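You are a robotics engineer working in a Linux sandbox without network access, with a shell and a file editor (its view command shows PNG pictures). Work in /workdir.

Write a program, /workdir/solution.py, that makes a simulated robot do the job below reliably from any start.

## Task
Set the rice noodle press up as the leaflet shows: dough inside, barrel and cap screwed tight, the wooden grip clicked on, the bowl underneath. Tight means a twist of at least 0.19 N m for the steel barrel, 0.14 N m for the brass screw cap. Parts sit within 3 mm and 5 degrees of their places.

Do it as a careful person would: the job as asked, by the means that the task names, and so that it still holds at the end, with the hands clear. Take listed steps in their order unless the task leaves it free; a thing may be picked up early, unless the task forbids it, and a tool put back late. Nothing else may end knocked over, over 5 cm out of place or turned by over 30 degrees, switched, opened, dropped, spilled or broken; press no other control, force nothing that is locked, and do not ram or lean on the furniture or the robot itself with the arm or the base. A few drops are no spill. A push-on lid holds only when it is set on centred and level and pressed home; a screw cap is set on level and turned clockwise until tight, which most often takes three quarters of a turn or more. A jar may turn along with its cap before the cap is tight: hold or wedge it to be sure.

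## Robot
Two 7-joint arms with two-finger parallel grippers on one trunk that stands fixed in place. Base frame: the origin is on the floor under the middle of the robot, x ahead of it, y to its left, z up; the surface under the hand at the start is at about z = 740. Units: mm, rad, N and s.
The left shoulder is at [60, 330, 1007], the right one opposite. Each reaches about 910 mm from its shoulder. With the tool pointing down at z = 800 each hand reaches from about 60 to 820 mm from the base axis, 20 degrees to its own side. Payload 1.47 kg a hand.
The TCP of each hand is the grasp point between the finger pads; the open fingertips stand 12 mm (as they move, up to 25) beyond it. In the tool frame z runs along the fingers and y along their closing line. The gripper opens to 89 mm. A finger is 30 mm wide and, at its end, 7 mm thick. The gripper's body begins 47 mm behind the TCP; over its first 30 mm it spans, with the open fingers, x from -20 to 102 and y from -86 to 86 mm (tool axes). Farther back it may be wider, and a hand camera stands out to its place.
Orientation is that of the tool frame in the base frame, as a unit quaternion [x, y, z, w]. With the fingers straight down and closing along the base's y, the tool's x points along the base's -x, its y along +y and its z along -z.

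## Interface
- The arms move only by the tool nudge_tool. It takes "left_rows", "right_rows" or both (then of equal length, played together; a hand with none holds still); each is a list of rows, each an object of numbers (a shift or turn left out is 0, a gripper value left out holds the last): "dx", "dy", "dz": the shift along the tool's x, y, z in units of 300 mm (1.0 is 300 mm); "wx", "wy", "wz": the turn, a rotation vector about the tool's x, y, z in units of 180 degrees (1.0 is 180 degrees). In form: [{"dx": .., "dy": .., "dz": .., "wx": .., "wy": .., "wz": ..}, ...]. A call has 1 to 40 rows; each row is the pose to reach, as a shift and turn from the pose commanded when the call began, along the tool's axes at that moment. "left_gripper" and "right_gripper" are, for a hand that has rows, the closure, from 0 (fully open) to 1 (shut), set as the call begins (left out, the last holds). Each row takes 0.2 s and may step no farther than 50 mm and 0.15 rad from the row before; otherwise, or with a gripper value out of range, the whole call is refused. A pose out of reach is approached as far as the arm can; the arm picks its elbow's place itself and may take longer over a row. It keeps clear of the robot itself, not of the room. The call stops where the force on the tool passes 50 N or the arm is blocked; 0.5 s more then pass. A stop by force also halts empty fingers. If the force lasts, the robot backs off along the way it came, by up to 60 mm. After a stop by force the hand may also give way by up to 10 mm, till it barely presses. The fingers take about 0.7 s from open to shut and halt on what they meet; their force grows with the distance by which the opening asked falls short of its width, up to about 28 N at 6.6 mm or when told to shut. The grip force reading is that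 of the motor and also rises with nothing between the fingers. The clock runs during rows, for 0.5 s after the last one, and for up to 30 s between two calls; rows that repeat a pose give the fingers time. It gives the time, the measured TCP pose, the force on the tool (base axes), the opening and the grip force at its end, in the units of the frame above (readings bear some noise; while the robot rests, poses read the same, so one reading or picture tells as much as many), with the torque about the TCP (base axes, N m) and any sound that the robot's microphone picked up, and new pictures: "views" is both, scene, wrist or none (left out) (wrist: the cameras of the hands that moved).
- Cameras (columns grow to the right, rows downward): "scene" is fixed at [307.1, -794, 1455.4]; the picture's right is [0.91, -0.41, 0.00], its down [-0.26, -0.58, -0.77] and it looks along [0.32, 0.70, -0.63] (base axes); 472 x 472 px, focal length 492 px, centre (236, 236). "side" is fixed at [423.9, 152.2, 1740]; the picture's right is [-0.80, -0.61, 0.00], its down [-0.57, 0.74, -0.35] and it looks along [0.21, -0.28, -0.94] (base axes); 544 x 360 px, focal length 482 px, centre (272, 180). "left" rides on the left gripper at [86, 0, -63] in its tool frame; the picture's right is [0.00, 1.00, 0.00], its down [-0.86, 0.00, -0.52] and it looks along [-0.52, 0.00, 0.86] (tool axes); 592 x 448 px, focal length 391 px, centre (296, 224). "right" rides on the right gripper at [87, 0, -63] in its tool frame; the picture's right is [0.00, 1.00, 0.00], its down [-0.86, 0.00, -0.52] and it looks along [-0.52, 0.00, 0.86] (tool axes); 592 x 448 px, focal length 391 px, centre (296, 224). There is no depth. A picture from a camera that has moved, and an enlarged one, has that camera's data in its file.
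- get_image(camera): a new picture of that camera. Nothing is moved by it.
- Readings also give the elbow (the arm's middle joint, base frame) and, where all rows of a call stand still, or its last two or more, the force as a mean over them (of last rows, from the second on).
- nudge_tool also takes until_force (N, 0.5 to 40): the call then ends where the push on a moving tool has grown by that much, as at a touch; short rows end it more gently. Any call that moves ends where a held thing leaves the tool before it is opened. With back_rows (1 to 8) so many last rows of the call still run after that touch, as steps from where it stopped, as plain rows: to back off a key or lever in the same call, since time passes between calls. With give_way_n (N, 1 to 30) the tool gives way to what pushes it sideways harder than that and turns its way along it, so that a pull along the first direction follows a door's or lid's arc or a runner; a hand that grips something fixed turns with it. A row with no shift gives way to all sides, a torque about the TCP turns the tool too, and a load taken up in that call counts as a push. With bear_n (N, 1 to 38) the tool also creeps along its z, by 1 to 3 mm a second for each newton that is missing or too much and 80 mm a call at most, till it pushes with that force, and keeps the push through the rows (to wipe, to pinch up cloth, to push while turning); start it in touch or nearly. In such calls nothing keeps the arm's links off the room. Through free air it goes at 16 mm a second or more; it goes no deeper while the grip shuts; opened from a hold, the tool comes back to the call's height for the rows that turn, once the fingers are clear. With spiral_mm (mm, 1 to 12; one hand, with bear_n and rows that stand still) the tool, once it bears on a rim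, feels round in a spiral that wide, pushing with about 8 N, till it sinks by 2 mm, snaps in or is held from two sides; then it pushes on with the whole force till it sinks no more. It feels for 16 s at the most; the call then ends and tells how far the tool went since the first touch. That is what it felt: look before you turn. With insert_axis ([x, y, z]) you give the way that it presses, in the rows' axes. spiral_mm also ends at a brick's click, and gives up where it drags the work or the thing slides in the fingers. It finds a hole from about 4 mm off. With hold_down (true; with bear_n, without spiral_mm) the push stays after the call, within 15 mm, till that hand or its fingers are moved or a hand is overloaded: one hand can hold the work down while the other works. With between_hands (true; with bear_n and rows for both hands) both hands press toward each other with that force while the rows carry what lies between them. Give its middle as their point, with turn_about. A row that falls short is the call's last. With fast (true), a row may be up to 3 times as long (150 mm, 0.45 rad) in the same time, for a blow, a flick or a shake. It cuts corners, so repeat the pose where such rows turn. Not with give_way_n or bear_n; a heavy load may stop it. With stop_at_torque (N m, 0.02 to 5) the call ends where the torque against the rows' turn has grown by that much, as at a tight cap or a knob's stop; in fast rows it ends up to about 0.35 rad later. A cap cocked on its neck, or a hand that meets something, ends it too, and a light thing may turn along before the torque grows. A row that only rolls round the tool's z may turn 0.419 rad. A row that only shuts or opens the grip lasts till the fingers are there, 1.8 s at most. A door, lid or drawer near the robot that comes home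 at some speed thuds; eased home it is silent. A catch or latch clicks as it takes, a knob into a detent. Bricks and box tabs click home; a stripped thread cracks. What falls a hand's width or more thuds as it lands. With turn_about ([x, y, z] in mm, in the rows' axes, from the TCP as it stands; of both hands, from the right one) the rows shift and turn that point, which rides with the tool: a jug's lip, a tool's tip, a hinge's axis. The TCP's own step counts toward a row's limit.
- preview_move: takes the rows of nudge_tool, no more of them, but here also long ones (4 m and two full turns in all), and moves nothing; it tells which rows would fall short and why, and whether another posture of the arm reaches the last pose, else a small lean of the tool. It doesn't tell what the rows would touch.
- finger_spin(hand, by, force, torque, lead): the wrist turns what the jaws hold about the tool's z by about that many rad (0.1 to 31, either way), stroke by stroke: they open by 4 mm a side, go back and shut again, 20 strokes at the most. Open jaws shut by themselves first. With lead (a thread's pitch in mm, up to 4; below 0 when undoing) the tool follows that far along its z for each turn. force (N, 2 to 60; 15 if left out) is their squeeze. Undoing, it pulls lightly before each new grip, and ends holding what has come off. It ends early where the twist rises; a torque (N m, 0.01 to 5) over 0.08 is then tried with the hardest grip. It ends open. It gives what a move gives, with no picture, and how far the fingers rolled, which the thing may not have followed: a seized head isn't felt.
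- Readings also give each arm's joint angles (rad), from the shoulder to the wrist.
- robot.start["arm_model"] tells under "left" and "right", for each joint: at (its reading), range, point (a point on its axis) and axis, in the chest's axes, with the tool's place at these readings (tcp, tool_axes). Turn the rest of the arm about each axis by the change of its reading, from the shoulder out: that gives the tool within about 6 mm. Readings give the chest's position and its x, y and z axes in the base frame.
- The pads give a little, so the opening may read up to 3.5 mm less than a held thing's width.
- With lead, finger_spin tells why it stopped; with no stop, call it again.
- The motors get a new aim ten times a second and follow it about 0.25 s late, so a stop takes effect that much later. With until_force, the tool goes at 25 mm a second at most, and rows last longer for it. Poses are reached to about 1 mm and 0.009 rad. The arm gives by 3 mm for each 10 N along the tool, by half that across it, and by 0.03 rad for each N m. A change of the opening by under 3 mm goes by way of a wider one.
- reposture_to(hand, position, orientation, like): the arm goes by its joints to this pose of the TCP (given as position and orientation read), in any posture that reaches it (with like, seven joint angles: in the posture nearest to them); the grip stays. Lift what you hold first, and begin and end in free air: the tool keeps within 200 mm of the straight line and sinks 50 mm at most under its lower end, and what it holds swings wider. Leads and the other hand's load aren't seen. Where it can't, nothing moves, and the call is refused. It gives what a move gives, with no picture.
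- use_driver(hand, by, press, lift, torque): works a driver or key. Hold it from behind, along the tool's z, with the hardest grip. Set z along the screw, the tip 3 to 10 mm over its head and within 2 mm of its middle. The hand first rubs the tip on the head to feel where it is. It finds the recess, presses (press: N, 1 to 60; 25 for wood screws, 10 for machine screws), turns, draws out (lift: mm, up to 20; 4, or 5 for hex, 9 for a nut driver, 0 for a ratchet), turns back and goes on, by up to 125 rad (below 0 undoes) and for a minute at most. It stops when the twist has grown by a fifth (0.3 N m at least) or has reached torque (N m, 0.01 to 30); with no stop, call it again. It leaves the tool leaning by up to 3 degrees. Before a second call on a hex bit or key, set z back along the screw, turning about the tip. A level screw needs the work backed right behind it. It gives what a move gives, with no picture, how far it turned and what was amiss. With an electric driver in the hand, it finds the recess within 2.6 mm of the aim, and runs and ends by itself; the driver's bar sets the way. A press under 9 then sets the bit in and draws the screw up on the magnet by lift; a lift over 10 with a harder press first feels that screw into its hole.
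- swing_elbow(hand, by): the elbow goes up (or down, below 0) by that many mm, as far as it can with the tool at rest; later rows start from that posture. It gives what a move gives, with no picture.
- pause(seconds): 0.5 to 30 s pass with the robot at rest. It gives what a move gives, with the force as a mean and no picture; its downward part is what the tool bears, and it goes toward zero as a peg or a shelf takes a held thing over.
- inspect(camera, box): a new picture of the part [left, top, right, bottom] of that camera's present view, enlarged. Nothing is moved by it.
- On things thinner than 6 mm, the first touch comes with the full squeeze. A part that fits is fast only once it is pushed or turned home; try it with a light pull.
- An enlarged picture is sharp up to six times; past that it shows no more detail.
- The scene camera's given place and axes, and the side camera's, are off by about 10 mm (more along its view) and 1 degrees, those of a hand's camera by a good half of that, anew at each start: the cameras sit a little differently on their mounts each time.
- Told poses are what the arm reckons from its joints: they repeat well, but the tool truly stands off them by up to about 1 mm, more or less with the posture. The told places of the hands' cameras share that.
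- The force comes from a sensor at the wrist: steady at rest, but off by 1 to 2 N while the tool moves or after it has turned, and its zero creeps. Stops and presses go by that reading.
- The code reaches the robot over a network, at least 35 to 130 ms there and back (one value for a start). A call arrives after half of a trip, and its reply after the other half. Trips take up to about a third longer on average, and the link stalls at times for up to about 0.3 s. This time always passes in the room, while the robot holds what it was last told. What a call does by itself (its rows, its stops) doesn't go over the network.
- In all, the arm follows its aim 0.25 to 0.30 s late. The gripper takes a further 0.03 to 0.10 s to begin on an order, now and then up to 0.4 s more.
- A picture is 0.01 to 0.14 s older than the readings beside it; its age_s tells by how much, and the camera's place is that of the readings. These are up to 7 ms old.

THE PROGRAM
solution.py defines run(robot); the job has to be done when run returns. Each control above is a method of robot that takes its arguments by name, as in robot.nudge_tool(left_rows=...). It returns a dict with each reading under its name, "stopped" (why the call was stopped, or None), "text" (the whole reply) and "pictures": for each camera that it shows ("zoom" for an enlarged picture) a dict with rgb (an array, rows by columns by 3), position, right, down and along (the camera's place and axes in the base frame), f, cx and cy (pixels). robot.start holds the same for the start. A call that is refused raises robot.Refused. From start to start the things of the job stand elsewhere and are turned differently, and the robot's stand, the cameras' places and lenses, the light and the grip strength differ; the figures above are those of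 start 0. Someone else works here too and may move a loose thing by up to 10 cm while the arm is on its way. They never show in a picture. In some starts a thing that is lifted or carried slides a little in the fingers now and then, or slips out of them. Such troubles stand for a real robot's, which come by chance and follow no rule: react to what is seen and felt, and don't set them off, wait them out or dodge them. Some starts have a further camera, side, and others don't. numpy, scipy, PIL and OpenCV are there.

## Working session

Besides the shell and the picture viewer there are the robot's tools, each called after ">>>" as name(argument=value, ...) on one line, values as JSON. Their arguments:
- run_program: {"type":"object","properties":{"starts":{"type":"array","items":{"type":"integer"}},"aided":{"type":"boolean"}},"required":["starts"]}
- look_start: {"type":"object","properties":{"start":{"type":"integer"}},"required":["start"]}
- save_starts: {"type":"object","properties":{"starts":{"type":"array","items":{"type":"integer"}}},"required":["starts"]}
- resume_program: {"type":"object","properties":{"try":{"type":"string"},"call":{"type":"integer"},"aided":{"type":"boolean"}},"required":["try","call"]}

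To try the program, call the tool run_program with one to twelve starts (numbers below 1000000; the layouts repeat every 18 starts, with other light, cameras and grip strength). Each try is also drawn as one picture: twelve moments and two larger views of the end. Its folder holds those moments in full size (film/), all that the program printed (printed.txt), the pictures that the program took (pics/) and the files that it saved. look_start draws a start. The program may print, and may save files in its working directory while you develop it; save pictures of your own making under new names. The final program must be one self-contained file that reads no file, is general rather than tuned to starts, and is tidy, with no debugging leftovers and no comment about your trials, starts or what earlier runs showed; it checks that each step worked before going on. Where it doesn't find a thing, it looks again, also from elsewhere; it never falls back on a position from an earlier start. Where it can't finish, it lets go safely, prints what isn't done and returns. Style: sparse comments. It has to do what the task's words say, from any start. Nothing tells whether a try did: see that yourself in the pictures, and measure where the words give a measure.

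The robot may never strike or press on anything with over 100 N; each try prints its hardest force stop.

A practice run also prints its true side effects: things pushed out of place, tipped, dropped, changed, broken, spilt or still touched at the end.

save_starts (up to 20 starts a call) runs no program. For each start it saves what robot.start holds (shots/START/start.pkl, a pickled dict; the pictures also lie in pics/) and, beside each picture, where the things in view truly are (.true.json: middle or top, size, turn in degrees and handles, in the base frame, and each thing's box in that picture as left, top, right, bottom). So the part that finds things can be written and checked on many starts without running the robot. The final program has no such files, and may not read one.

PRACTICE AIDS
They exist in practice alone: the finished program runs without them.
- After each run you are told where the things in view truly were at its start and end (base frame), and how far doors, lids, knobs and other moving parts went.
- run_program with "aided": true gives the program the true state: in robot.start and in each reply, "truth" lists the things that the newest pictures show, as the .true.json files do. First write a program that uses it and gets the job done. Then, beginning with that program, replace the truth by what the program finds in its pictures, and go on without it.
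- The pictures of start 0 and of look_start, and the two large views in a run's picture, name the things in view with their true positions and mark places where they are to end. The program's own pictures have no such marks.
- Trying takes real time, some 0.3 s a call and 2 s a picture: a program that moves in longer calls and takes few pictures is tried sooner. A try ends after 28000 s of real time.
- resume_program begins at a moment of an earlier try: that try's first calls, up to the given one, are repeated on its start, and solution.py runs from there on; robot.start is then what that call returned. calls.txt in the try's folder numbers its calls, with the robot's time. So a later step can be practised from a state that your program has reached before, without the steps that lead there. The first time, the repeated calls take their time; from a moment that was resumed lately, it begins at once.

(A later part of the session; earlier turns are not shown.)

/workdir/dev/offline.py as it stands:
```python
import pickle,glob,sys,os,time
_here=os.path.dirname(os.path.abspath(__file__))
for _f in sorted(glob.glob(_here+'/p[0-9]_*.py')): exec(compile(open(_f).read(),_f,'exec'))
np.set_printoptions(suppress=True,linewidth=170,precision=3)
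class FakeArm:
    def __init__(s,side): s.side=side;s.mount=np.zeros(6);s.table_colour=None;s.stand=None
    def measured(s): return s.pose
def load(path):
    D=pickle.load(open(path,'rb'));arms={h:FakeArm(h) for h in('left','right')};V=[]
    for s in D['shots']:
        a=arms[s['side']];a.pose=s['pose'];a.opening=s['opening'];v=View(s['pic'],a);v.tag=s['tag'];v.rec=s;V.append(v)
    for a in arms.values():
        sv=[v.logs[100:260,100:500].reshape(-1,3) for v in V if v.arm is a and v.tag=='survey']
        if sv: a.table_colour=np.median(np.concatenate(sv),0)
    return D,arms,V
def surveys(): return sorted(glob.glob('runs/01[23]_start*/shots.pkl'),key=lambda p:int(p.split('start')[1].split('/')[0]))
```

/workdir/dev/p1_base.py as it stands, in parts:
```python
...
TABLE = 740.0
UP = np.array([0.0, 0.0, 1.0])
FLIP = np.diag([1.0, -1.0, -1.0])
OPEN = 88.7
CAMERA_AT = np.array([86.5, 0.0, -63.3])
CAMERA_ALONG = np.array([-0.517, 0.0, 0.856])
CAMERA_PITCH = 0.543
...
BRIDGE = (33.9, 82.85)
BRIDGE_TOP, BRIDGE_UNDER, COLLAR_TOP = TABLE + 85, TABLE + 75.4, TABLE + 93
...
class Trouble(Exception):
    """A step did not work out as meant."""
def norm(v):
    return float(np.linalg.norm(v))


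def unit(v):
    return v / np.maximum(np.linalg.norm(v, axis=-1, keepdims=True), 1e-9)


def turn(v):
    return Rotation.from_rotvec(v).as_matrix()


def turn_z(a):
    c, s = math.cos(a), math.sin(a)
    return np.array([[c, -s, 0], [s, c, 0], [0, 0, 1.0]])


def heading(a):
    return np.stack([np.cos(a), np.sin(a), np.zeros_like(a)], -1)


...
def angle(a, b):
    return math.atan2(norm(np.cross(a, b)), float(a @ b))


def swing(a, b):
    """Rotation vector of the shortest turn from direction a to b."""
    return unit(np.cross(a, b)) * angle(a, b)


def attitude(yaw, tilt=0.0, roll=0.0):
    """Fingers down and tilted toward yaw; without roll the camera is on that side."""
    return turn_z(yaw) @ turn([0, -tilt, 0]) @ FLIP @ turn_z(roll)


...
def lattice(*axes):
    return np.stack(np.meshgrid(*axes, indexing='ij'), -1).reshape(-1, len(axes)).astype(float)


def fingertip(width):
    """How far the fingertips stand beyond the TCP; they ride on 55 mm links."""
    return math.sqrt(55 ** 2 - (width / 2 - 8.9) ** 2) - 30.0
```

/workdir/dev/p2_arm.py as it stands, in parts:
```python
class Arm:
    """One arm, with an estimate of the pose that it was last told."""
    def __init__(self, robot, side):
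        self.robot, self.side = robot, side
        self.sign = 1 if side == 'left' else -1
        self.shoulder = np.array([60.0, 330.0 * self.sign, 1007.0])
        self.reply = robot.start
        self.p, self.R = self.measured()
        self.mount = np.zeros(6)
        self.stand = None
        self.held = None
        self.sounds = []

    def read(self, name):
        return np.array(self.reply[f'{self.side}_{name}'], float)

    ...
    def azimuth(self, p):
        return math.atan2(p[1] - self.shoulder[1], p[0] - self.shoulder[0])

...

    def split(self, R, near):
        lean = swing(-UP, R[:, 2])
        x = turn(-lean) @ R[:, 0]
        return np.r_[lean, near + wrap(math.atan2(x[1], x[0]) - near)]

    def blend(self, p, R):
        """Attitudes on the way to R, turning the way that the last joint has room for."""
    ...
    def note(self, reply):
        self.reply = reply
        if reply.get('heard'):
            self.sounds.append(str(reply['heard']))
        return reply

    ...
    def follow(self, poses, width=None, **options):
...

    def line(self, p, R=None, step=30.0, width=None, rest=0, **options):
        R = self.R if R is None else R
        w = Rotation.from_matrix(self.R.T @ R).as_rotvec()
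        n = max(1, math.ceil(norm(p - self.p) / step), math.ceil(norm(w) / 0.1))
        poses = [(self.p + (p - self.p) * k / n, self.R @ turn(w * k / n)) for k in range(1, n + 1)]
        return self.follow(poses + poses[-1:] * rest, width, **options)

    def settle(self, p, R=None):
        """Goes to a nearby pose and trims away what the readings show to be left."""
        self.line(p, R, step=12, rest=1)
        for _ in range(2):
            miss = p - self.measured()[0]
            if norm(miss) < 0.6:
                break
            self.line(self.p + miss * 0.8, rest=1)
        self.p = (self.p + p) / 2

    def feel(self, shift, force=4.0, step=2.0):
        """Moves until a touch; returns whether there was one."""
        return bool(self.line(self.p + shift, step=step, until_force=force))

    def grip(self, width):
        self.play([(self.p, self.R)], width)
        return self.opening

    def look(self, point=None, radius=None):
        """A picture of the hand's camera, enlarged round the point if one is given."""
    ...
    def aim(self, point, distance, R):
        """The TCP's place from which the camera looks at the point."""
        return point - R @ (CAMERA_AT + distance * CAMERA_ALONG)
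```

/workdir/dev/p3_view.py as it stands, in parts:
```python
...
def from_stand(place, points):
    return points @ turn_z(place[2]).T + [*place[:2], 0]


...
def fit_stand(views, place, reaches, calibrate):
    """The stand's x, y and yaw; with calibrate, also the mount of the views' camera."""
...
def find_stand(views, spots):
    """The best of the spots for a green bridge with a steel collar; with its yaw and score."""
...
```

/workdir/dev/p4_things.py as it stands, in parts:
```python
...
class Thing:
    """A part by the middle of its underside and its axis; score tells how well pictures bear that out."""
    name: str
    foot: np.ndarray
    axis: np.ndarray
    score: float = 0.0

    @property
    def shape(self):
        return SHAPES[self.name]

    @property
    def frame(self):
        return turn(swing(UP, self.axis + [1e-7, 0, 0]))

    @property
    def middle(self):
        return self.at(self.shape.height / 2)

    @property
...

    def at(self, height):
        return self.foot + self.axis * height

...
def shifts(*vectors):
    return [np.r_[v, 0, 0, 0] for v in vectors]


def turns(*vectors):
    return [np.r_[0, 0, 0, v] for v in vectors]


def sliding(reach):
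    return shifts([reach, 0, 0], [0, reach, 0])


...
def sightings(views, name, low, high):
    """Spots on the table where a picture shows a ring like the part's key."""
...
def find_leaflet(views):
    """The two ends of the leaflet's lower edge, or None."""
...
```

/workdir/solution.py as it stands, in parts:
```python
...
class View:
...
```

```bash
cd /workdir; python3 - <<'E'
s=open('dev/p2_arm.py').read()
s=s.replace("""        self.stand = None
        self.held = None
""","""        self.table_colour = None
        self.stand = None
        self.hold = None
""")
s=s.replace('''    def split(self, R, near):''','''    def within_reach(self, p, R):
        """The pose, leaned about the fingertips if the arm is too short for it."""
        tips, axis = p + 20 * R[:, 2], np.cross(heading(self.azimuth(p)), UP)
        for _ in range(60):
            if self.stretch(p, R) <= LONGEST + 5:
                break
            R = turn(axis * 0.015) @ R
            p = tips - 20 * R[:, 2]
        return p, R

    def split(self, R, near):''')
old=s[s.index("    def line(self"):s.index("    def settle(")]
new='''    def through(self, corners, step=30.0, width=None, rest=0, **options):
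        """Moves through the poses, starting and ending gently."""
        corners = [(self.p, self.R)] + corners
        legs = [(a, b[0] - a[0], Rotation.from_matrix(a[1].T @ b[1]).as_rotvec()) for a, b in zip(corners, corners[1:])]
        ends = np.cumsum([0] + [max(norm(shift) / step, norm(w) / 0.1, 1e-6) for _, shift, w in legs])
        paces = np.ones(math.ceil(ends[-1]))
        if step > 10 and len(paces) > 1:
            paces = np.r_[0.35, 0.7, paces[2:], 0.7, 0.35]
        poses = []
        for s in np.interp(np.cumsum(paces) / paces.sum() * ends[-1], ends, np.arange(len(ends))):
            k = min(int(s), len(legs) - 1)
            (p, R), shift, w = legs[k]
            poses.append(self.within_reach(p + shift * (s - k), R @ turn(w * (s - k))))
        return self.follow(poses + poses[-1:] * rest, width, **options)

    def line(self, p, R=None, **options):
        return self.through([(p, self.R if R is None else R)], **options)

'''
s=s.replace(old,new)
s=s.replace('''    def feel(self, shift, force=4.0, step=2.0):
        """Moves until a touch; returns whether there was one."""
        return bool(self.line(self.p + shift, step=step, until_force=force))
''','''    def feel(self, p, R=None, force=4.0, step=2.0):
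        """Moves until a touch; returns whether there was one."""
        return bool(self.line(p, R, step=step, until_force=force))
''')
s=s.replace('''        return point - R @ (CAMERA_AT + distance * CAMERA_ALONG)
''','''        return point - R @ (CAMERA_AT + distance * CAMERA_ALONG)

    def carried(self):
        return self.hold.thing(*self.measured())
''')
open('dev/p2_arm.py','w').write(s)
s=open('dev/p1_base.py').read()
s=s.replace("OPEN = 88.7\n","OPEN = 88.7\nLONGEST = 632.0\n")
open('dev/p1_base.py','w').write(s)
s=open('dev/p4_things.py').read()
s=s.replace('''    def at(self, height):''','''    @property
    def top(self):
        return max(self.foot[2], self.at(self.shape.height)[2]) + self.shape.radius * math.sin(self.lean)

    def at(self, height):''')
open('dev/p4_things.py','w').write(s)
E
cat > dev/p5_room.py <<'E'
@dataclass
class Fitting:
    """How a part is held, and the heights of its underside at the press."""
    width: float
    tips: float
    entry: float
    seat: float
    rim: float = 0.0
    twist: float = 0.0


FITTINGS = {
    'disc': Fitting(42, 5.5, entry=COLLAR_TOP, seat=BRIDGE_TOP, rim=COLLAR_TOP),
    'barrel': Fitting(50, 62, entry=BRIDGE_TOP + 16, seat=BRIDGE_TOP + 7, twist=0.40),
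    'dough': Fitting(36, 28, entry=BRIDGE_TOP + 96, seat=BRIDGE_TOP + 16, rim=BRIDGE_TOP + 96),
    'plunger': Fitting(12, 50, entry=BRIDGE_TOP + 96, seat=BRIDGE_TOP + 61),
    'cap': Fitting(58, 4, entry=BRIDGE_TOP + 146, seat=BRIDGE_TOP + 90, twist=0.30),
    'grip': Fitting(48, 17, entry=BRIDGE_TOP + 146, seat=BRIDGE_TOP + 134),
}
PITCH, THREAD = 3.0, 6.0
FINE_TILTS = (0.0, 0.08, 0.16, 0.24, 0.32, 0.4)
WIDE_TILTS = (-0.3, 0.0, 0.2, 0.35, 0.5, 0.65, 0.8)
YAWS = np.linspace(-math.pi, math.pi, 36, endpoint=False)


@dataclass
class Hold:
    """The tool's pose in the frame of the part that it holds."""
    name: str
    p: np.ndarray
    R: np.ndarray
    width: float
    opening: float

    def pose(self, thing, yaw):
        frame = thing.frame @ turn_z(yaw)
        return thing.foot + frame @ self.p, frame @ self.R

    def thing(self, p, R):
        frame = R @ self.R.T
        return Thing(self.name, p - frame @ self.p, frame[:, 2])

    def as_seen(self, thing, p, R):
        frame = R @ self.R.T
        frame = turn(swing(frame[:, 2], thing.axis)) @ frame
        return replace(self, p=frame.T @ (p - thing.foot), R=frame.T @ R)


def holds(thing, tilts):
    if thing.name == 'bowl':
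        for side, tilt in itertools.product((1, -1), tilts):
            R = turn([0, 0.14, 0]) @ attitude(side * math.pi / 2, tilt)
            yield Hold('bowl', [48, 0, 29] - R[:, 2] * fingertip(6), R, 6, 30)
        return
    fitting = FITTINGS[thing.name]
    for tilt in tilts:
        R = attitude(0, tilt)
        tips = fitting.tips if thing.lean < 0.8 else thing.shape.height / 2 - 8
        tips = max(tips, 2 + 15 * math.sin(abs(tilt)))
        yield Hold(thing.name, UP * tips - R[:, 2] * fingertip(fitting.width), R, fitting.width, fitting.width + 15)


@functools.lru_cache(None)
def hand_shape(opening, width):
    """Points in the tool's frame, each with a radius, that cover the hand."""
    gap, tip = opening / 2, max(fingertip(opening), fingertip(width))
    finger = [(gap, tip), (gap + 7, tip), (gap + 7, tip - 11), (gap + 14, tip - 14), (gap + 16, tip - 30),
              (gap + 22, tip - 42), (gap + 34, tip - 55), (52 + 0.39 * opening, -40 - 0.34 * opening)]
    points = [(x, side * y, z, 0) for y, z in finger for x in (-15, -5, 5, 15) for side in (1, -1)]
    for xs, ys, zs, radius in (((-12, 12), (-42, -21, 0, 21, 42), (-54,), 10),
                               ((-22, 22), (-36, -12, 12, 36), (-80, -105, -134), 16),
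                               ((-50,), (-12, 12), (-97, -110), 12),
                               ((80, 98), (-9, 9), (-70, -92), 9),
                               ((50, 75), (0,), (-110,), 16),
                               ((0,), (0,), (-175, -210, -247), 46)):
        points += [(*p, radius) for p in lattice(xs, ys, zs)]
    return np.array(points)


class Room:
    """What stands on the table, as upright blocks to keep the arms clear of."""

    def __init__(self):
        self.stand = None
        self.leaflet = None
        self.things = {}

    def blocks(self, without=(), tower=COLLAR_TOP):
        """Rows of x, y, yaw, half length, half width, rounding and top."""
        rows = [(0, 0, 0, 0, 0, 0, 0)]
        if self.stand is not None:
            rows += [(*self.stand, *BRIDGE, 0, BRIDGE_TOP), (*self.stand, 0, 0, 30, tower)]
            rows += [(*foot[:2], self.stand[2], 54, 17, 0, TABLE + 14)
                     for foot in from_stand(self.stand, lattice([0], [-86, 86], [0]))]
        if self.leaflet is not None:
            a, b = self.leaflet
            yaw = math.atan2(b[0] - a[0], a[1] - b[1]) + math.pi
            for depth in np.arange(0, 135, 9):
                middle = (a + b) / 2 + heading(yaw)[:2] * (depth + 200) / 2
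                rows.append((*middle, yaw, (200 - depth) / 2, norm(b - a) / 2, 0, TABLE + 2 * (depth + 9)))
        for name, t in self.things.items():
            if name not in without:
                rows.append((*t.middle[:2], math.atan2(t.axis[1], t.axis[0]),
                             t.shape.height / 2 * math.sin(t.lean), 0, t.shape.radius, t.top))
        return np.array(rows, float)

    @staticmethod
    def gaps(spheres, blocks):
        """How far each sphere is beside and above each block."""
        dx, dy = spheres[:, :1] - blocks[:, 0], spheres[:, 1:2] - blocks[:, 1]
        c, s = np.cos(blocks[:, 2]), np.sin(blocks[:, 2])
        beside = np.hypot(np.maximum(abs(dx * c + dy * s) - blocks[:, 3], 0),
                          np.maximum(abs(dy * c - dx * s) - blocks[:, 4], 0))
        return beside - blocks[:, 5] - spheres[:, 3:], spheres[:, 2:3] - spheres[:, 3:] - blocks[:, 6]

    @staticmethod
    def body(arm, p, R, opening, width, hold=None):
        hand = hand_shape(round(opening), round(width))
        wrist = arm.wrist(p, R)
        forearm = wrist + unit(arm.shoulder + 200 * UP - wrist) * np.arange(0, 200, 45)[:, None]
        spheres = [np.c_[p + hand[:, :3] @ R.T, hand[:, 3]], np.c_[forearm, np.full(len(forearm), 52)]]
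        if hold:
            t = hold.thing(p, R)
            ring = np.r_[heading(YAWS[::3]) * t.shape.radius, [[0, 0, 0]]] @ t.frame.T
            spheres += [np.c_[t.at(h) + ring, np.zeros(len(ring))] for h in (0, t.shape.height)]
        return np.concatenate(spheres)

    def strain(self, arm, p, R, opening, width, blocks):
        """How awkward or cramped a pose is; infinite if it will not do."""
        stretch, lean = arm.stretch(p, R), angle(R[:, 2], -UP)
        if stretch > LONGEST or lean > 0.95:
            return math.inf
        roll = abs(arm.split(R, arm.azimuth(p))[3] - arm.azimuth(p))
        if roll > 2.3:
            return math.inf
        body = self.body(arm, p, R, opening, width)
        clear = np.maximum(*self.gaps(body, blocks)).min()
        if clear < 2 or (body[:, 2] - body[:, 3]).min() < TABLE + 1:
            return math.inf
        return (max(stretch - 590, 0) / 30) ** 2 + (roll / 1.5) ** 2 + (max(14 - clear, 0) / 5) ** 2 + lean ** 2

    def best_yaw(self, arm, hold, thing, blocks):
        return min((self.strain(arm, *hold.pose(thing, yaw), hold.opening, hold.width, blocks), yaw) for yaw in YAWS)

    def route(self, arm, p, R, opening, margin=18.0):
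        """Poses that rise, pass over everything on the way, and come straight down at the goal."""
        attitude_at, turned = arm.blend(p, R)
        shares = np.linspace(0, 1, 2 + int(max(norm((p - arm.p)[:2]) / 20, turned / 0.1)))
        points, attitudes = arm.p + shares[:, None] * (p - arm.p), [attitude_at(s) for s in shares]
        blocks = self.blocks([arm.hold.name] if arm.hold else [])
        floor = TABLE + (25 if arm.hold else 110)
        for _ in range(2):
            for point, attitude_there in zip(points, attitudes):
                body = self.body(arm, *arm.within_reach(point, attitude_there), opening, opening, arm.hold)
                beside, above = self.gaps(body, blocks)
                point[2] += max(np.max(margin - above[beside < margin], initial=0), floor - body[:, 2].min())
            z = maximum_filter1d(points[:, 2], 3)
            points[:, 2] = np.minimum(np.maximum.accumulate(z), np.maximum.accumulate(z[::-1])[::-1])
        return list(zip(points, attitudes)) + [(p, R)]

    def free_spots(self, thing, arm):
        """Places on the table with room all round, within easy reach of the arm."""
        spots = lattice(np.arange(400, 700, 20), np.arange(-440, 441, 20), [TABLE], [thing.shape.radius])
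        beside, _ = self.gaps(spots, self.blocks([thing.name]))
        reach = np.linalg.norm((spots[:, :3] - arm.shoulder)[:, :2], axis=1)
        cost = np.maximum(75 - beside.min(1), 0) * 8 + np.linalg.norm(spots[:, :3] - thing.foot, axis=1)
        chosen = []
        for k in np.argsort(cost):
            if 330 < reach[k] < 620 and beside[k].min() > 35 and all(norm(spots[k, :3] - c) > 70 for c in chosen):
                chosen.append(spots[k, :3])
        return [Thing(thing.name, spot, UP) for spot in chosen[:4]]
E
cat > dev/p6_job.py <<'E'
ORDER = ('disc', 'barrel', 'dough', 'plunger', 'cap', 'grip', 'bowl')
TABLE_AREA = (330, -600), (1000, 600)
SURE = 0.5


class Job:
    def __init__(self, robot):
        self.robot = robot
        self.arms = [Arm(robot, side) for side in ('left', 'right')]
        self.room = Room()
        self.things = self.room.things
        self.fitted = []
        self.working = None

    # Moving

    def travel(self, arm, p, R, opening=None):
        if self.working not in (None, arm):
            self.park(self.working)
        self.working = arm
        widest = max(arm.opening, opening or 0)
        route = self.room.route(arm, p, R, min(widest, OPEN))
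        stopped = arm.through(route, width=opening, rest=1)
        if stopped or norm(arm.measured()[0] - arm.within_reach(p, R)[0]) > 6:
            raise Trouble(f'the {arm.side} arm did not get there ({stopped})')

    def park(self, arm):
        self.working = None
        self.travel(arm, np.array([320, 480.0 * arm.sign, 1080]), attitude(0.3 * arm.sign, 0.2), OPEN)
        self.working = None

    def near_arm(self, point):
        return min(self.arms, key=lambda arm: norm(point - arm.shoulder))

    def look_down(self, arm, point, distance, roll=0.0, lean=CAMERA_PITCH):
        """A picture of the point from about that lean and roll of the tool."""
        blocks, options = self.room.blocks(), []
        for extra, more, farther in itertools.product(np.arange(0, 0.9, 0.1), (0, 0.5, -0.5, 1, -1), (0, 60)):
            R = attitude(arm.azimuth(point), lean + extra, roll + more)
            p = arm.aim(point, distance + farther, R)
            clear = np.maximum(*self.room.gaps(self.room.body(arm, p, R, OPEN, OPEN), blocks)).min()
            cost = max(arm.stretch(p, R) - 615, 0) + 10 * max(20 - clear, 0) + 2 * extra + 3 * abs(more) + farther / 30
            options.append((cost, len(options), p, R))
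        self.travel(arm, *min(options)[2:], OPEN)
        return arm.look()

    # Finding

    def sweep(self, spots):
        views, R = [], attitude(0, CAMERA_PITCH)
        for arm in self.arms:
            for x, y in spots:
                self.travel(arm, arm.aim(np.array([x, y * arm.sign, TABLE]), 480, R), R, OPEN)
                views.append(arm.look())
        return views

    def survey(self):
        for arm in self.arms:
            self.park(arm)
        views = self.sweep([(660, 340), (660, 110)])
        for arm in self.arms:
            middles = [v.logs[100:260, 100:500].reshape(-1, 3) for v in views if v.arm is arm]
            arm.table_colour = np.median(np.concatenate(middles), 0)
        spots = lattice(np.arange(400, 900, 5), np.arange(-500, 500, 5))
        place, score = find_stand(views, spots)
        if score < 1.5:
            views += self.sweep([(520, 220), (740, 220)])
            place, score = find_stand(views, spots)
        if score < 1.3:
            raise Trouble('the stand is not in sight')
        self.room.stand, self.room.leaflet = place, find_leaflet(views)
        collar = np.r_[place[:2], COLLAR_TOP]
        for arm in self.arms[::-1]:
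            close = [self.look_down(arm, collar, 220, roll, lean=0) for roll in (-1.7, -0.6, 0.6, 1.7)]
            arm.stand, support = fit_stand(close + [v for v in views if v.arm is arm], place, (24, 12, 6, 3, 1.5), True)
            if support < 40:
                raise Trouble(f'the {arm.side} camera could not measure the stand')
        self.room.stand, self.room.leaflet = self.near_arm(collar).stand, find_leaflet(views)
        for more in ([], [(520, 220), (760, 220)], [(620, 470), (760, 30)]):
            if set(ORDER) - set(self.things):
                views += self.sweep(more)
                for name in ('plate', 'bowl', 'cap', 'disc', 'grip', 'barrel', 'plunger', 'dough'):
                    if name not in self.things:
                        self.recognise(views, name, *TABLE_AREA)

    def recognise(self, views, name, low, high):
        """Finds the part in the pictures within those bounds and notes it; returns it, or None."""
        others = self.room.blocks([name, 'plate'])
        spots = [s for s in sightings(views, name, low, high)
                 if self.room.gaps(np.r_[s, 0][None], others)[0].min() > 4]
        found = [fit(views, Thing(name, s, UP), sliding(10), 4) for s in spots]
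        if name == 'dough':
            found += [fit(views, Thing(name, s + 18 * UP - 22 * heading(a), heading(a)), sliding(10) + turns(0.4 * UP), 3)
                      for s in spots[:2] for a in np.arange(4) * math.pi / 4]
            free = sliding(6) + shifts(6 * UP) + turns([0.3, 0, 0], [0, 0.3, 0])
            found = [self.at_rest(fit(views, t, free, 4)) for t in sorted(found, key=lambda t: -t.score)[:2]]
        best = max(found, key=lambda t: t.score, default=None)
        if best is None or best.score < SURE:
            return None
        self.things[name] = best
        return best

    def at_rest(self, thing):
        """Rounds a nearly upright or nearly lying pose to the one that the table allows."""
        plate = self.things.get('plate')
        level = plate.top if plate and norm((thing.middle - plate.foot)[:2]) < plate.shape.radius else TABLE
        if thing.lean < 0.09:
            return replace(thing, foot=np.r_[thing.middle[:2], level], axis=UP)
        if abs(thing.axis[2]) < 0.09:
            axis = unit(thing.axis * [1, 1, 0])
            middle = np.r_[thing.middle[:2], level + thing.shape.radius]
            return replace(thing, foot=middle - axis * thing.shape.height / 2, axis=axis)
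        return thing

    def search(self, name, around=None):
        """Looks for a part afresh: near where it was, then all over the table."""
        self.things.pop(name, None)
        for _ in range(2):
            if around is not None:
                arm, point = self.near_arm(around), np.r_[around[:2], TABLE]
                views = [self.look_down(arm, point, 300, roll, lean) for roll, lean in ((0.7, 0.3), (-0.7, 0.3), (0, CAMERA_PITCH))]
                if self.recognise(views, name, point - 160, point + 160):
                    return
            found = self.recognise(self.sweep([(540, 340), (740, 340), (740, 90), (540, 90)]), name, *TABLE_AREA)
            if not found:
                break
            around = self.things.pop(name).middle
        raise Trouble(f'the {name} is not in sight')

    # Handling

    def plan(self, thing, goals, tilts, tower=COLLAR_TOP):
        """The easiest arm, hold and yaw that take the thing to one of the goals, or None."""
        here = self.room.blocks([thing.name], tower)
        there = self.room.blocks([thing.name] + (self.fitted if goals[0].foot[2] > BRIDGE_TOP else []))
        plans = []
        for arm, hold in itertools.product(self.arms, holds(thing, tilts)):
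            picking, yaw = self.room.best_yaw(arm, hold, thing, here)
            for rank, goal in enumerate(goals if picking < math.inf else []):
                cost = picking + 2 * self.room.best_yaw(arm, hold, goal, there)[0] + 0.3 * rank
                if cost < math.inf:
                    plans.append((cost, len(plans), arm, hold, yaw, goal))
        return min(plans)[2:] if plans else None

    def pick(self, arm, hold, yaw):
        """Takes up a part; returns False, with the part found anew, if it is no longer where it was."""
        name = hold.name
        thing = self.things[name]
        p, R = hold.pose(thing, yaw)
        rise = UP * (thing.top + 30 - (p + 20 * R[:, 2])[2])
        self.travel(arm, p + rise, R, hold.opening)
        seen = fit([arm.look(thing.middle, thing.shape.radius + 50)], thing, sliding(10))
        if seen.score < SURE or norm(seen.foot - thing.foot) > 7:
            self.search(name, thing.middle)
            return False
        p, R = hold.pose(seen, yaw)
        arm.line(p + rise, R)
        if arm.feel(p + 4 * UP, R, force=6, step=5):
            arm.line(p + rise, R)
            self.search(name, thing.middle)
            return False
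        arm.settle(p, R)
        thing = fit([arm.look()], seen, sliding(3))
        if abs(arm.grip(0) - hold.width) > 5:
            arm.grip(hold.opening)
            arm.line(p + rise, R)
            self.search(name, thing.middle)
            return False
        p, R = arm.measured()
        if name != 'bowl':
            thing.foot = thing.foot - R[:, 1] * ((thing.middle - p) @ R[:, 1])
        arm.hold = hold.as_seen(thing, p, R)
        return True

    def regauge(self, arm):
        """Sees how the part sits in the fingers now."""
        thing, (p, R) = arm.carried(), arm.measured()
        if abs(arm.opening - arm.hold.width) > 5:
            raise Trouble(f'the {thing.name} has left the fingers')
        seen = fit([arm.look()], thing, shifts(6 * R[:, 0], 6 * R[:, 2]) + turns(0.15 * R[:, 1]), stiffness=0.04)
        if seen.score > 0.3 and (norm(seen.foot - thing.foot) > 2 or angle(seen.axis, thing.axis) > 0.06):
            arm.hold = arm.hold.as_seen(seen, p, R)
        return arm.carried()

    def bring(self, arm, goal, blocks):
        """Carries the held part to just there; returns the yaw of the hold."""
        cost, yaw = self.room.best_yaw(arm, arm.hold, goal, blocks)
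        if cost == math.inf:
            raise Trouble(f'the {goal.name} cannot be brought there as it is held')
        self.travel(arm, *arm.hold.pose(goal, yaw))
        return yaw

    def let_go(self, arm):
        thing = arm.carried()
        self.things[thing.name] = thing
        arm.grip(arm.hold.opening)
        arm.hold = None

    def set_down(self, arm, goal):
        yaw = self.bring(arm, replace(goal, foot=goal.foot + 20 * UP), self.room.blocks([goal.name]))
        if goal.name != 'bowl':
            self.regauge(arm)
        p, R = arm.hold.pose(goal, yaw)
        arm.line(p + 15 * UP, R)
        arm.feel(p - 6 * UP, R, force=3)
        self.let_go(arm)
        thing = self.things[goal.name] = replace(goal, foot=np.r_[self.things[goal.name].foot[:2], TABLE])
        arm.line(arm.p + UP * (thing.top + 30 - (arm.p + 20 * arm.R[:, 2])[2]), step=15)
        seen = fit([arm.look()], thing, sliding(10))
        if seen.score < SURE:
            self.search(goal.name, thing.middle)
        else:
            self.things[goal.name] = seen

    def above_press(self, name, arm):
        return Thing(name, np.r_[arm.stand[:2], FITTINGS[name].entry + 16], UP)

    def shift_aside(self, name):
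        """Stands the part upright at a place from which it can be taken to the press."""
        thing = self.things[name]
        spots = self.room.free_spots(thing, self.near_arm(np.r_[self.room.stand[:2], TABLE]))
        plan = spots and self.plan(thing, spots, WIDE_TILTS)
        if not plan:
            raise Trouble(f'no hand can get at the {name}')
        if self.pick(*plan[:3]):
            self.set_down(plan[0], plan[3])

    def clear_the_way(self):
        """Fetches the parts that the growing press would put out of reach."""
        for name in ORDER[2:-1]:
            goal = [self.above_press(name, self.arms[0])]
            if (name in self.things and self.things[name].lean < 0.8
                    and not self.plan(self.things[name], goal, FINE_TILTS, FITTINGS[name].entry)):
                self.shift_aside(name)

    # The press

    def fit_part(self, name):
        if name not in self.things:
            self.search(name)
        if name == 'dough':
            self.search(name, self.things[name].middle)
        for _ in range(6):
            plan = self.plan(self.things[name], [self.above_press(name, self.arms[0])], FINE_TILTS)
            if not plan:
                self.shift_aside(name)
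            elif self.pick(*plan[:3]):
                arm = plan[0]
                self.insert(arm)
                self.let_go(arm)
                self.fitted.append(name)
                self.things[name] = Thing(name, np.r_[arm.stand[:2], FITTINGS[name].seat], UP)
                if FITTINGS[name].twist:
                    self.screw(name, arm)
                self.confirm(name)
                return
        raise Trouble(f'the {name} could not be picked up')

    def insert(self, arm):
        name = arm.hold.name
        fitting, goal = FITTINGS[name], self.above_press(name, arm)
        yaw = self.bring(arm, goal, self.room.blocks([name] + self.fitted))
        for attempt in range(3):
            self.regauge(arm)
            p, R = arm.hold.pose(goal, yaw)
            arm.settle(p, R)
            lowest_tip = (p + fingertip(fitting.width) * R[:, 2])[2] - 12 * abs(R[2, 0])
            drop = min(goal.foot[2] - fitting.seat + 3, lowest_tip - fitting.rim - 1)
            arm.feel(p - drop * UP, R)
            if name == 'grip':
                arm.feel(p - (drop + 2) * UP, R, force=8, step=1)
            if self.regauge(arm).foot[2] < max(fitting.seat, goal.foot[2] - drop) + 2.5:
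                return
            arm.line(p, R, step=8)
        raise Trouble(f'the {name} does not go on')

    def screw(self, name, last):
        fitting, thing = FITTINGS[name], self.things[name]
        arm = min(self.arms, key=lambda a: norm(thing.foot - a.shoulder) - 10 * (a is last))
        thing = Thing(name, np.r_[arm.stand[:2], fitting.seat], UP)
        hold = next(holds(thing, [0.0]))
        p, R = hold.pose(thing, arm.azimuth(thing.foot))
        if arm is last:
            p, R = hold.pose(thing, arm.split(arm.R, 0)[3])
        else:
            self.travel(arm, p + UP * (max(t.top for t in self.things.values()) + 40 - p[2]), R, hold.opening)
            arm.feel(p + 3 * UP, R, force=6, step=5)
        arm.settle(p, R)
        reply = arm.note(self.robot.finger_spin(hand=arm.side, by=18, force=22, torque=fitting.twist, lead=PITCH))
        arm.p, arm.R = arm.measured()
        arm.grip(hold.opening)
        self.things[name] = replace(thing, foot=thing.foot - THREAD * UP)
        return reply

    def confirm(self, name):
        arm, thing = self.working, self.things[name]
        tips = (arm.p + 20 * arm.R[:, 2])[2]
        arm.line(arm.p + UP * (max(self.things[n].top for n in self.fitted) + 20 - tips), step=15)
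        thing = replace(thing, foot=np.r_[arm.stand[:2], thing.foot[2]])
        seen = fit([arm.look(thing.at(thing.shape.height), 70)], thing, shifts(8 * UP))
        return seen

    def place_bowl(self):
        if 'bowl' not in self.things:
            self.search('bowl')
        stand = self.room.stand
        lane = Thing('bowl', from_stand(stand, np.array([-130, 0, TABLE])), UP)
        for _ in range(6):
            off = turn_z(-stand[2]) @ (self.things['bowl'].foot - lane.foot)
            if abs(off[1]) < 12 and -40 < off[0] < 135:
                return self.slide_bowl()
            plan = self.plan(self.things['bowl'], [lane], WIDE_TILTS[:5])
            if not plan:
                self.shift_aside('bowl')
            elif self.pick(*plan[:3]):
                self.set_down(plan[0], lane)
        raise Trouble('the bowl could not be brought to the stand')

    def slide_bowl(self):
        """Pushes the bowl under the bridge between two fingertips, in ever shorter strokes."""
        arm = self.near_arm(np.r_[self.room.stand[:2], TABLE])
        target, R = np.r_[arm.stand[:2], TABLE], attitude(arm.stand[2], 0.8)
        ahead = heading(arm.stand[2])

        def pushing(centre):
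            return centre - 39 * ahead + 32 * UP - fingertip(56) * R[:, 2] - 15 * R[:, 0]

        bowl = self.things['bowl']
        self.travel(arm, pushing(bowl.foot - 30 * ahead) + 60 * UP, R, 56)
        arm.line(pushing(bowl.foot - 30 * ahead), step=12)
        lag = 0 * ahead
        for short in (60, 12, 3, 0, 0):
            aim = target - short * ahead
            arm.line(pushing(aim + lag - 4 * ahead), step=5, until_force=12)
            arm.settle(pushing(aim + lag), R)
            arm.line(pushing(aim - 30 * ahead), step=10)
            bowl = self.things['bowl'] = fit([arm.look()], replace(bowl, foot=aim), sliding(8))
            if norm(bowl.foot - target) < 1.2:
                break
            if short < 60:
                lag = lag + np.clip(aim - bowl.foot, -3, 3)
        arm.line(pushing(target - 110 * ahead), step=15)
        bowl = self.things['bowl'] = fit([arm.look()], bowl, sliding(4))
        self.fitted.append('bowl')


def run(robot):
    job = Job(robot)
    try:
        job.survey()
        job.clear_the_way()
        for name in ORDER[:-1]:
            job.fit_part(name)
        job.place_bowl()
    except Trouble as trouble:
        print('Not done:', trouble)
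    job.park(job.working)
E
cat > dev/debug.py <<'E'


# ---- development only ----
import pickle, time as _time, traceback as _tb
_LOG=open('log.txt','w'); _REC=dict(views=[],fits=[],calls=[]); _ST=dict(n=0,t=0,truth={},depth=0)
np.set_printoptions(suppress=True,linewidth=170,precision=2)
def _log(*a): print('%4d %6.1f'%(_ST['n'],_ST['t']),'  '*_ST['depth'],*a,file=_LOG,flush=True)
def _short(n): return {'bowl':'bowl','dough':'dough'}.get(n.split()[-1],n.split()[-1])
class _Robot:
    def __init__(s,r): s.r=r;s.start=r.start;s.Refused=r.Refused;s.seen(r.start)
    def seen(s,rep):
        for t in rep.get('truth') or []:
            k=_short(t['name']);_ST['truth'][k]=dict(t,n=_ST['n'])
    def __getattr__(s,name):
        f=getattr(s.r,name)
        def call(**k):
            try: rep=f(**k)
            except s.Refused as e: _log('REFUSED',name,e);raise
            _ST['n']+=1;_ST['t']=rep.get('t',_ST['t']);s.seen(rep)
            _REC['calls'].append((_ST['n'],name,{a:b for a,b in k.items() if 'rows' not in a},rep.get('text','')))
            if name=='finger_spin': _log('spin',[l for l in rep['text'].split('\n') if any(w in l for w in('stop','rolled','strokes','heard'))])
            elif name=='nudge_tool' and (rep.get('stopped') or rep.get('heard')):
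                h='left' if 'left_rows' in k else 'right'
                _log('stop:',rep.get('stopped'),rep.get('heard') or '',rep[h+'_position'],rep[h+'_ft_force'],rep[h+'_opening'])
            return rep
        return call
_vinit=View.__init__
def _vi(s,pic,arm):
    _vinit(s,pic,arm);s.id=len(_REC['views'])
    _REC['views'].append(dict(n=_ST['n'],side=arm.side,pic={k:v for k,v in pic.items() if k!='rgb'},tool=s.tool,opening=s.opening,q=arm.read('joint angles'),
        truth={k:t for k,t in _ST['truth'].items() if t['n']==_ST['n']},obj=s))
View.__init__=_vi
_fit=fit
def fit(views,thing,twists,*a,**k):
    out=_fit(views,thing,twists,*a,**k);who=_tb.extract_stack(limit=3);who=who[-2].name if who[-2].name[0]!='<' else who[-3].name
    t=_REC['views'][views[-1].id]['truth'].get(thing.name)
    _REC['fits'].append(dict(who=who,views=[v.id for v in views],name=thing.name,start=(thing.foot,thing.axis),twists=np.array(twists),a=a,k=k,out=(out.foot,out.axis,out.score),truth=t,n=_ST['n']))
    if who!='recognise':
        _log('fit',who,thing.name,'s=%.2f'%out.score,'foot',out.foot.round(1),'d',(out.foot-thing.foot).round(1),'da %.3f lean %.1f'%(angle(out.axis,thing.axis),out.lean*57.3),
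             ('| err %s prior %s tilt %s'%((out.middle-t['centre']).round(1),(thing.middle-t['centre']).round(1),t['tilt'])) if t else '')
    return out
def _fmt(x):
    if isinstance(x,Arm): return x.side[0].upper()
    if isinstance(x,Hold): return 'hold(%s %.2f)'%(x.name,math.asin(max(-1,min(1,x.R[2,0]))))
    if isinstance(x,Thing): return '%s%s^%.0f s%.2f'%(x.name,x.foot.round(1),x.lean*57.3,x.score)
    if isinstance(x,(list,tuple)): return '['+','.join(_fmt(y) for y in x[:4])+']'
    if isinstance(x,np.ndarray): return str(x.round(1)) if x.ndim==1 else 'R'
    if isinstance(x,float): return '%.2f'%x
    if isinstance(x,(View,dict)): return '.'
    return str(x)
def _wrap(name):
    f=getattr(Job,name)
    def g(s,*a,**k):
        _log('>',name,*map(_fmt,a));_ST['depth']+=1
        try: r=f(s,*a,**k)
        except Trouble as e: _ST['depth']-=1;_log('!',name,e);raise
        _ST['depth']-=1
        if r is not None: _log('<',name,_fmt(r))
        if name=='survey':
            for x in s.arms: _log(x.side,x.stand,x.mount)
        return r
    setattr(Job,name,g)
for _n in [n for n in vars(Job) if n[0]!='_' and callable(getattr(Job,n)) and n not in('travel','near_arm','at_rest','above_press','look_down','park','sweep','regauge')]: _wrap(_n)
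_run=run
def run(robot):
    try: _run(_Robot(robot))
    except Exception: _log(_tb.format_exc());print(_tb.format_exc()[-400:])
    for r in _REC['views']:
        a=r.pop('obj').arm;r.update(mount=a.mount,table=a.table_colour,stand=a.stand)
    pickle.dump(_REC,open('rec.pkl','wb'));print('t',round(_ST['t']),'calls',_ST['n'])
E
cat > dev/build.sh <<'E'
#!/bin/bash
cd /workdir
python3 - "$@" <<'P'
import glob,sys
s='\n\n\n'.join(open(f).read().strip('\n') for f in sorted(glob.glob('dev/p[0-9]_*.py')))+'\n'
if 'final' not in sys.argv: s+=open('dev/debug.py').read()
open('solution.py','w').write(s);compile(s,'solution.py','exec');print(len(s.split('\n')),'lines')
P
E
chmod +x dev/build.sh; dev/build.sh
cat > /tmp/t4.py <<'E'
exec(open('dev/offline.py').read().replace('__file__',"'dev/offline.py'"))
CAL=pickle.load(open('dev/cal.pkl','rb'))
class Rb: start=pickle.load(open('shots/0/start.pkl','rb'))
for path in surveys():
    D,arms,V=load(path);t0=time.time();J=Job(Rb)
    for a in J.arms: a.mount,a.stand=CAL[path,a.side];arms[a.side].mount=a.mount;arms[a.side].stand=a.stand
    vs=[v for v in V if v.tag=='survey'];J.room.stand=a.stand;J.room.leaflet=find_leaflet(vs)
    for k in ('plate','bowl','cap','disc','grip','barrel','plunger','dough'): J.recognise(vs,k,*TABLE_AREA)
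    out=[]
    for k in ORDER:
        t=J.things.get(k)
        if not t: out.append(k+' MISSING');continue
        if k=='bowl': P=J.plan(t,[Thing('bowl',from_stand(a.stand,np.array([-130,0,TABLE])),UP)],WIDE_TILTS[:5],997)
        else: P=J.plan(t,[J.above_press(k,a)],FINE_TILTS,FITTINGS[k].entry)
        m=''
        if not P: m='*';P=J.plan(t,J.room.free_spots(t,J.near_arm(np.r_[a.stand[:2],TABLE])),WIDE_TILTS)
        out.append('%s%s %s'%(m,k[:3],'NONE' if not P else '%s %.2f %.1f'%(P[0].side[0],math.asin(P[1].R[2,0]),P[2])))
        del J.things[k]
    print(path.split('start')[1][:2],' | '.join(out),round(time.time()-t0,1))
E
python3 /tmp/t4.py
```

```text
1219 lines
0/ dis l 0.32 -0.5 | bar r 0.00 0.3 | dou r 0.08 0.7 | plu r 0.16 0.2 | cap r 0.08 -0.2 | gri r 0.40 1.0 | bow r -0.00 -1.9 3.5
1/ dis l 0.08 -0.2 | bar l 0.16 0.0 | dou l 0.24 -0.2 | plu r 0.24 0.3 | cap r 0.24 0.3 | gri r 0.24 0.0 | bow r -0.00 -1.9 4.2
2/ dis l 0.08 -0.2 | bar l 0.16 0.0 | *dou l 0.80 1.6 | plu l 0.24 -0.7 | cap r 0.24 0.2 | *gri r 0.80 0.3 | bow r -0.00 -1.9 3.8
3/ dis l 0.16 -0.3 | bar l 0.32 -0.3 | dou l 0.40 -0.2 | plu r 0.40 0.9 | cap r 0.16 0.2 | gri r 0.16 0.7 | bow r -0.00 1.6 3.4
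4/ dis r 0.32 0.3 | bar l 0.32 -0.2 | *dou r 0.20 0.0 | plu r 0.08 0.0 | cap r 0.08 0.0 | gri r 0.16 0.2 | bow r 0.20 1.6 3.6
5/ dis l 0.08 -0.2 | bar l 0.16 0.0 | dou l 0.24 -0.3 | *plu l 0.20 0.0 | cap l 0.24 -0.7 | gri r 0.24 0.2 | bow r -0.00 1.6 3.3
6/ dis l 0.40 -0.3 | bar l 0.08 -0.7 | dou l 0.16 -0.2 | plu l 0.16 -0.9 | cap r 0.32 0.2 | gri r 0.32 0.3 | bow r -0.00 1.9 4.0
7/ dis r 0.08 0.9 | bar r 0.24 0.9 | dou r 0.08 0.5 | plu r 0.08 0.5 | cap r 0.08 0.0 | gri r 0.40 1.4 | bow r -0.00 -1.9 3.9
8/ dis l 0.08 0.0 | bar l 0.00 0.0 | dou l 0.00 0.3 | plu l 0.40 -0.3 | cap l 0.00 -0.3 | gri l 0.24 -0.2 | bow l -0.00 -2.3 3.8
9/ dis l 0.00 -0.2 | bar l 0.00 -0.2 | dou l 0.00 0.2 | plu l 0.00 -0.7 | cap l 0.00 -0.5 | gri l 0.16 -0.3 | bow r 0.20 1.9 3.3
10 dis l 0.32 -0.2 | bar l 0.08 -0.3 | *dou l 0.00 0.0 | plu l 0.16 -0.7 | cap r 0.40 1.4 | gri r 0.32 0.2 | bow r -0.00 -1.7 4.1
11 dis l 0.24 0.0 | bar l 0.00 -0.2 | dou l 0.08 0.0 | plu l 0.40 -0.5 | cap l 0.08 -0.7 | gri l 0.40 -1.4 | bow r -0.00 1.7 4.0
12 dis l 0.08 -0.2 | bar l 0.16 0.0 | dou l 0.16 -0.3 | plu l 0.32 -1.0 | cap r 0.24 0.2 | gri r 0.24 0.0 | bow r -0.00 -1.9 4.6
13 dis l 0.08 0.0 | bar l 0.16 0.0 | dou l 0.40 -0.3 | plu l 0.24 -0.3 | cap l 0.24 -0.7 | gri r 0.24 0.2 | bow r -0.00 -1.7 3.5
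14 dis l 0.08 -0.3 | bar l 0.32 -0.3 | dou l 0.24 -0.2 | plu l 0.24 -0.5 | cap l 0.24 -0.7 | gri r 0.24 0.2 | bow r -0.00 -1.6 3.5
15 dis l 0.08 0.0 | bar r 0.16 0.9 | dou r 0.24 0.9 | plu r 0.24 0.3 | *cap NONE | gri r 0.24 0.7 | bow r -0.00 -1.7 3.6
16 dis l 0.08 -0.3 | bar r 0.16 0.7 | dou l 0.24 0.0 | plu l 0.32 -0.9 | cap r 0.24 0.2 | gri r 0.24 0.5 | bow r 0.20 -1.7 3.8
17 dis l 0.24 -0.2 | bar r 0.16 0.9 | dou l 0.24 -0.2 | plu r 0.24 0.3 | cap r 0.24 0.2 | gri l 0.24 -1.0 | bow r -0.00 -1.7 3.2
```

```bash
cd /workdir; cat > /tmp/t5.py <<'E'
exec(open('dev/offline.py').read().replace('__file__',"'dev/offline.py'"))
CAL=pickle.load(open('dev/cal.pkl','rb'))
class Rb: start=pickle.load(open('shots/0/start.pkl','rb'))
path=surveys()[15]
D,arms,V=load(path);t0=time.time();J=Job(Rb)
for a in J.arms: a.mount,a.stand=CAL[path,a.side];arms[a.side].mount=a.mount;arms[a.side].stand=a.stand
vs=[v for v in V if v.tag=='survey'];J.room.stand=a.stand;J.room.leaflet=find_leaflet(vs)
for k in ('plate','bowl','cap','disc','grip','barrel','plunger','dough'): print(J.recognise(vs,k,*TABLE_AREA))
t=J.things['cap'];B=J.room.blocks(['cap']);out=[]
for arm in J.arms:
  for h in holds(t,WIDE_TILTS):
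    for y in YAWS:
        p,R=h.pose(t,y);body=J.room.body(arm,p,R,h.opening,h.width);g=np.maximum(*J.room.gaps(body,B));i,j=np.unravel_index(g.argmin(),g.shape)
        if arm.stretch(p,R)<650: out.append((round(g.min(),1),arm.side,round(math.asin(h.R[2,0]),2),round(y,2),round(arm.stretch(p,R)),(R.T@(body[i,:3]-p)).round().tolist(),int(j)))
for o in sorted(out)[::-1][:15]: print(o)
cv2.imwrite('view/a.png',np.hstack([vs[1].rgb,vs[3].rgb])[...,::-1])
E
python3 /tmp/t5.py; wc -l dev/p*.py
```

```text
Thing(name='plate', foot=array([656.   , 177.375, 740.   ]), axis=array([0., 0., 1.]), score=0.8918272852897644)
Thing(name='bowl', foot=array([ 662.625, -362.   ,  740.   ]), axis=array([0., 0., 1.]), score=0.9547521471977234)
Thing(name='cap', foot=array([740.  ,  17.25, 740.  ]), axis=array([0., 0., 1.]), score=1.0)
Thing(name='disc', foot=array([606.625, 298.625, 740.   ]), axis=array([0., 0., 1.]), score=1.0)
Thing(name='grip', foot=array([521.25,  59.25, 740.  ]), axis=array([0., 0., 1.]), score=1.0)
Thing(name='barrel', foot=array([494.75 , 218.625, 740.   ]), axis=array([0., 0., 1.]), score=0.8099323511123657)
Thing(name='plunger', foot=array([ 763.375, -122.   ,  740.   ]), axis=array([0., 0., 1.]), score=0.8386391997337341)
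Thing(name='dough', foot=array([608.086, 189.786, 745.286]), axis=array([-0.259,  0.037,  0.965]), score=0.9691948294639587)
(np.float64(0.0), 'left', 0.8, np.float64(-1.57), 619, [-15.0, 59.0, -21.0], 1)
(np.float64(0.0), 'left', 0.65, np.float64(-1.57), 623, [-15.0, 58.0, -21.0], 1)
(np.float64(0.0), 'left', 0.65, np.float64(-1.75), 650, [-15.0, 71.0, -34.0], 1)
(np.float64(0.0), 'left', 0.5, np.float64(-1.57), 630, [-15.0, 58.0, -21.0], 1)
(np.float64(-0.6), 'left', 0.35, np.float64(-1.57), 640, [15.0, 70.0, -34.0], 2)
(np.float64(-1.2), 'right', 0.2, np.float64(0.52), 636, [-22.0, -12.0, -80.0], 1)
(np.float64(-1.2), 'right', 0.2, np.float64(0.35), 636, [-22.0, -12.0, -80.0], 1)
(np.float64(-1.2), 'right', 0.2, np.float64(0.17), 638, [-22.0, -12.0, -80.0], 1)
(np.float64(-1.2), 'right', 0.2, np.float64(0.0), 642, [-22.0, -36.0, -80.0], 1)
(np.float64(-1.2), 'left', 0.2, np.float64(0.52), 643, [-22.0, -12.0, -80.0], 1)
(np.float64(-1.2), 'left', 0.2, np.float64(0.35), 636, [-22.0, -12.0, -80.0], 1)
(np.float64(-1.2), 'left', 0.2, np.float64(0.17), 630, [-22.0, -12.0, -80.0], 1)
(np.float64(-1.2), 'left', 0.2, np.float64(0.0), 626, [-22.0, -36.0, -80.0], 1)
(np.float64(-2.2), 'right', 0.2, np.float64(-0.17), 647, [-22.0, 36.0, -80.0], 2)
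(np.float64(-2.2), 'left', 0.2, np.float64(-0.17), 623, [-22.0, 36.0, -80.0], 2)
   83 dev/p1_base.py
  166 dev/p2_arm.py
  164 dev/p3_view.py
  203 dev/p4_things.py
  171 dev/p5_room.py
  357 dev/p6_job.py
 1144 total[ WARN:0@2.959] global loadsave.cpp:1063 imwrite_ Unsupported depth image for selected encoder is fallbacked to CV_8U.
```

View /workdir/view/a.png

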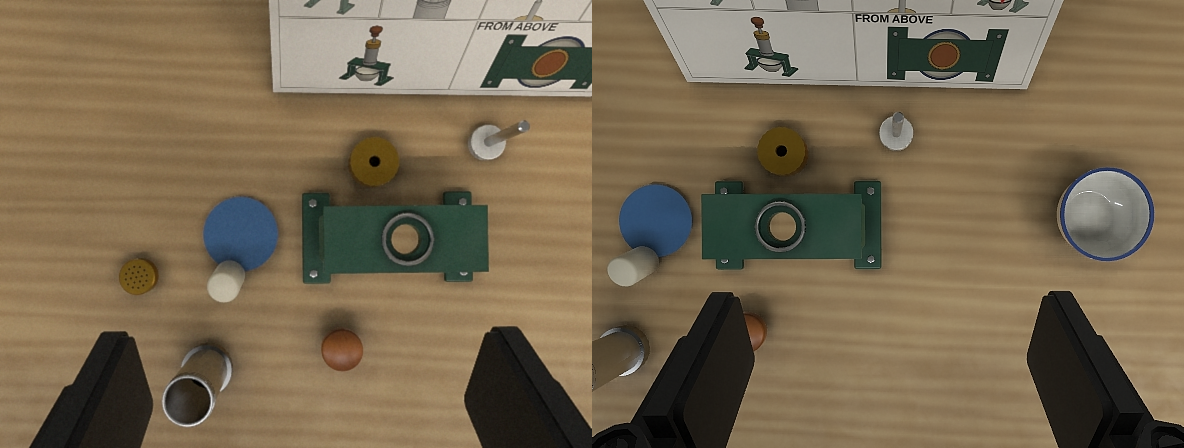

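```bash
cd /workdir; cat dev/p1_base.py dev/p2_arm.py > solution.py; cat >> solution.py <<'E'

import pickle
SH=[]
def go(a,p,R,width=None):
    at,ang=a.blend(p,R);n=max(1,math.ceil(norm(p-a.p)/40),math.ceil(ang/.11))
    P=[(a.p+(p-a.p)*k/n,at(k/n)) for k in range(1,n+1)]
    st=a.follow(P+P[-1:],width);m=a.measured()
    if st or norm(m[0]-p)>2: print('short',a.side,p.round(),(m[0]-p).round(1),st,a.read('joint angles'))
def run(robot):
    L,R_=[Arm(robot,s) for s in('left','right')]
    go(L,np.array([380,440.,1080]),attitude(0,.2))
    go(R_,np.array([450,-100.,1050]),attitude(1.2,.5))
    for roll,ws in((math.pi/2,(73,)),(0,(88,73,50,27,0))):
        R=attitude(math.pi/2,math.pi/2-.02,roll);p=np.array([450,20.,930])
        go(R_,p,R)
        A=attitude(0,CAMERA_PITCH);go(L,L.aim(np.array([450,-30.,930]),380,A),A)
        for w in ws:
            R_.grip(w)
            SH.append(dict(pic=robot.inspect(camera='left',box=[148,100,496,348])['pictures']['zoom'],tool=R_.measured(),w=R_.opening))
        go(L,np.array([380,440.,1180]),attitude(0,.2))
    pickle.dump(SH,open('shots.pkl','wb'))
E
```

```text
(no output)
```

>>> run_program(starts=[0], aided=true)

```text
start 0: the program ran to its end; ended at 40 s after 21 calls; force stops 0; side effects: none; picture: runs/014_start0/film.png
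truly, at the start (base frame, mm): brass noodle disc middle [627.0, 175.0, 748.0], turned 116.0 degrees; roll of rice dough middle [578.0, 65.0, 762.0], turned -31.0 degrees; press plunger middle [763.0, -221.0, 782.0], turned 112.0 degrees; blue-rimmed rice bowl middle [719.0, -451.0, 763.0], turned 0.0 degrees; steel barrel middle [540.0, -122.0, 787.0], turned 165.0 degrees; brass screw cap middle [577.0, -393.0, 750.0], turned -145.0 degrees; wooden palm grip middle [780.0, -91.0, 759.0], turned 36.0 degrees; blue dough plate middle [684.0, 141.0, 742.0], turned -64.0 degrees
truly, at the end (base frame, mm): brass noodle disc middle [627.0, 175.0, 748.0], turned 116.0 degrees; roll of rice dough middle [578.0, 65.0, 762.0], turned -31.0 degrees; press plunger middle [763.0, -221.0, 782.0], turned 112.0 degrees; blue-rimmed rice bowl middle [719.0, -451.0, 763.0], turned 0.0 degrees; steel barrel middle [540.0, -122.0, 787.0], turned 165.0 degrees; brass screw cap middle [577.0, -393.0, 750.0], turned -145.0 degrees; wooden palm grip middle [780.0, -91.0, 759.0], turned 36.0 degrees; blue dough plate middle [684.0, 141.0, 742.0], turned -64.0 degrees
```

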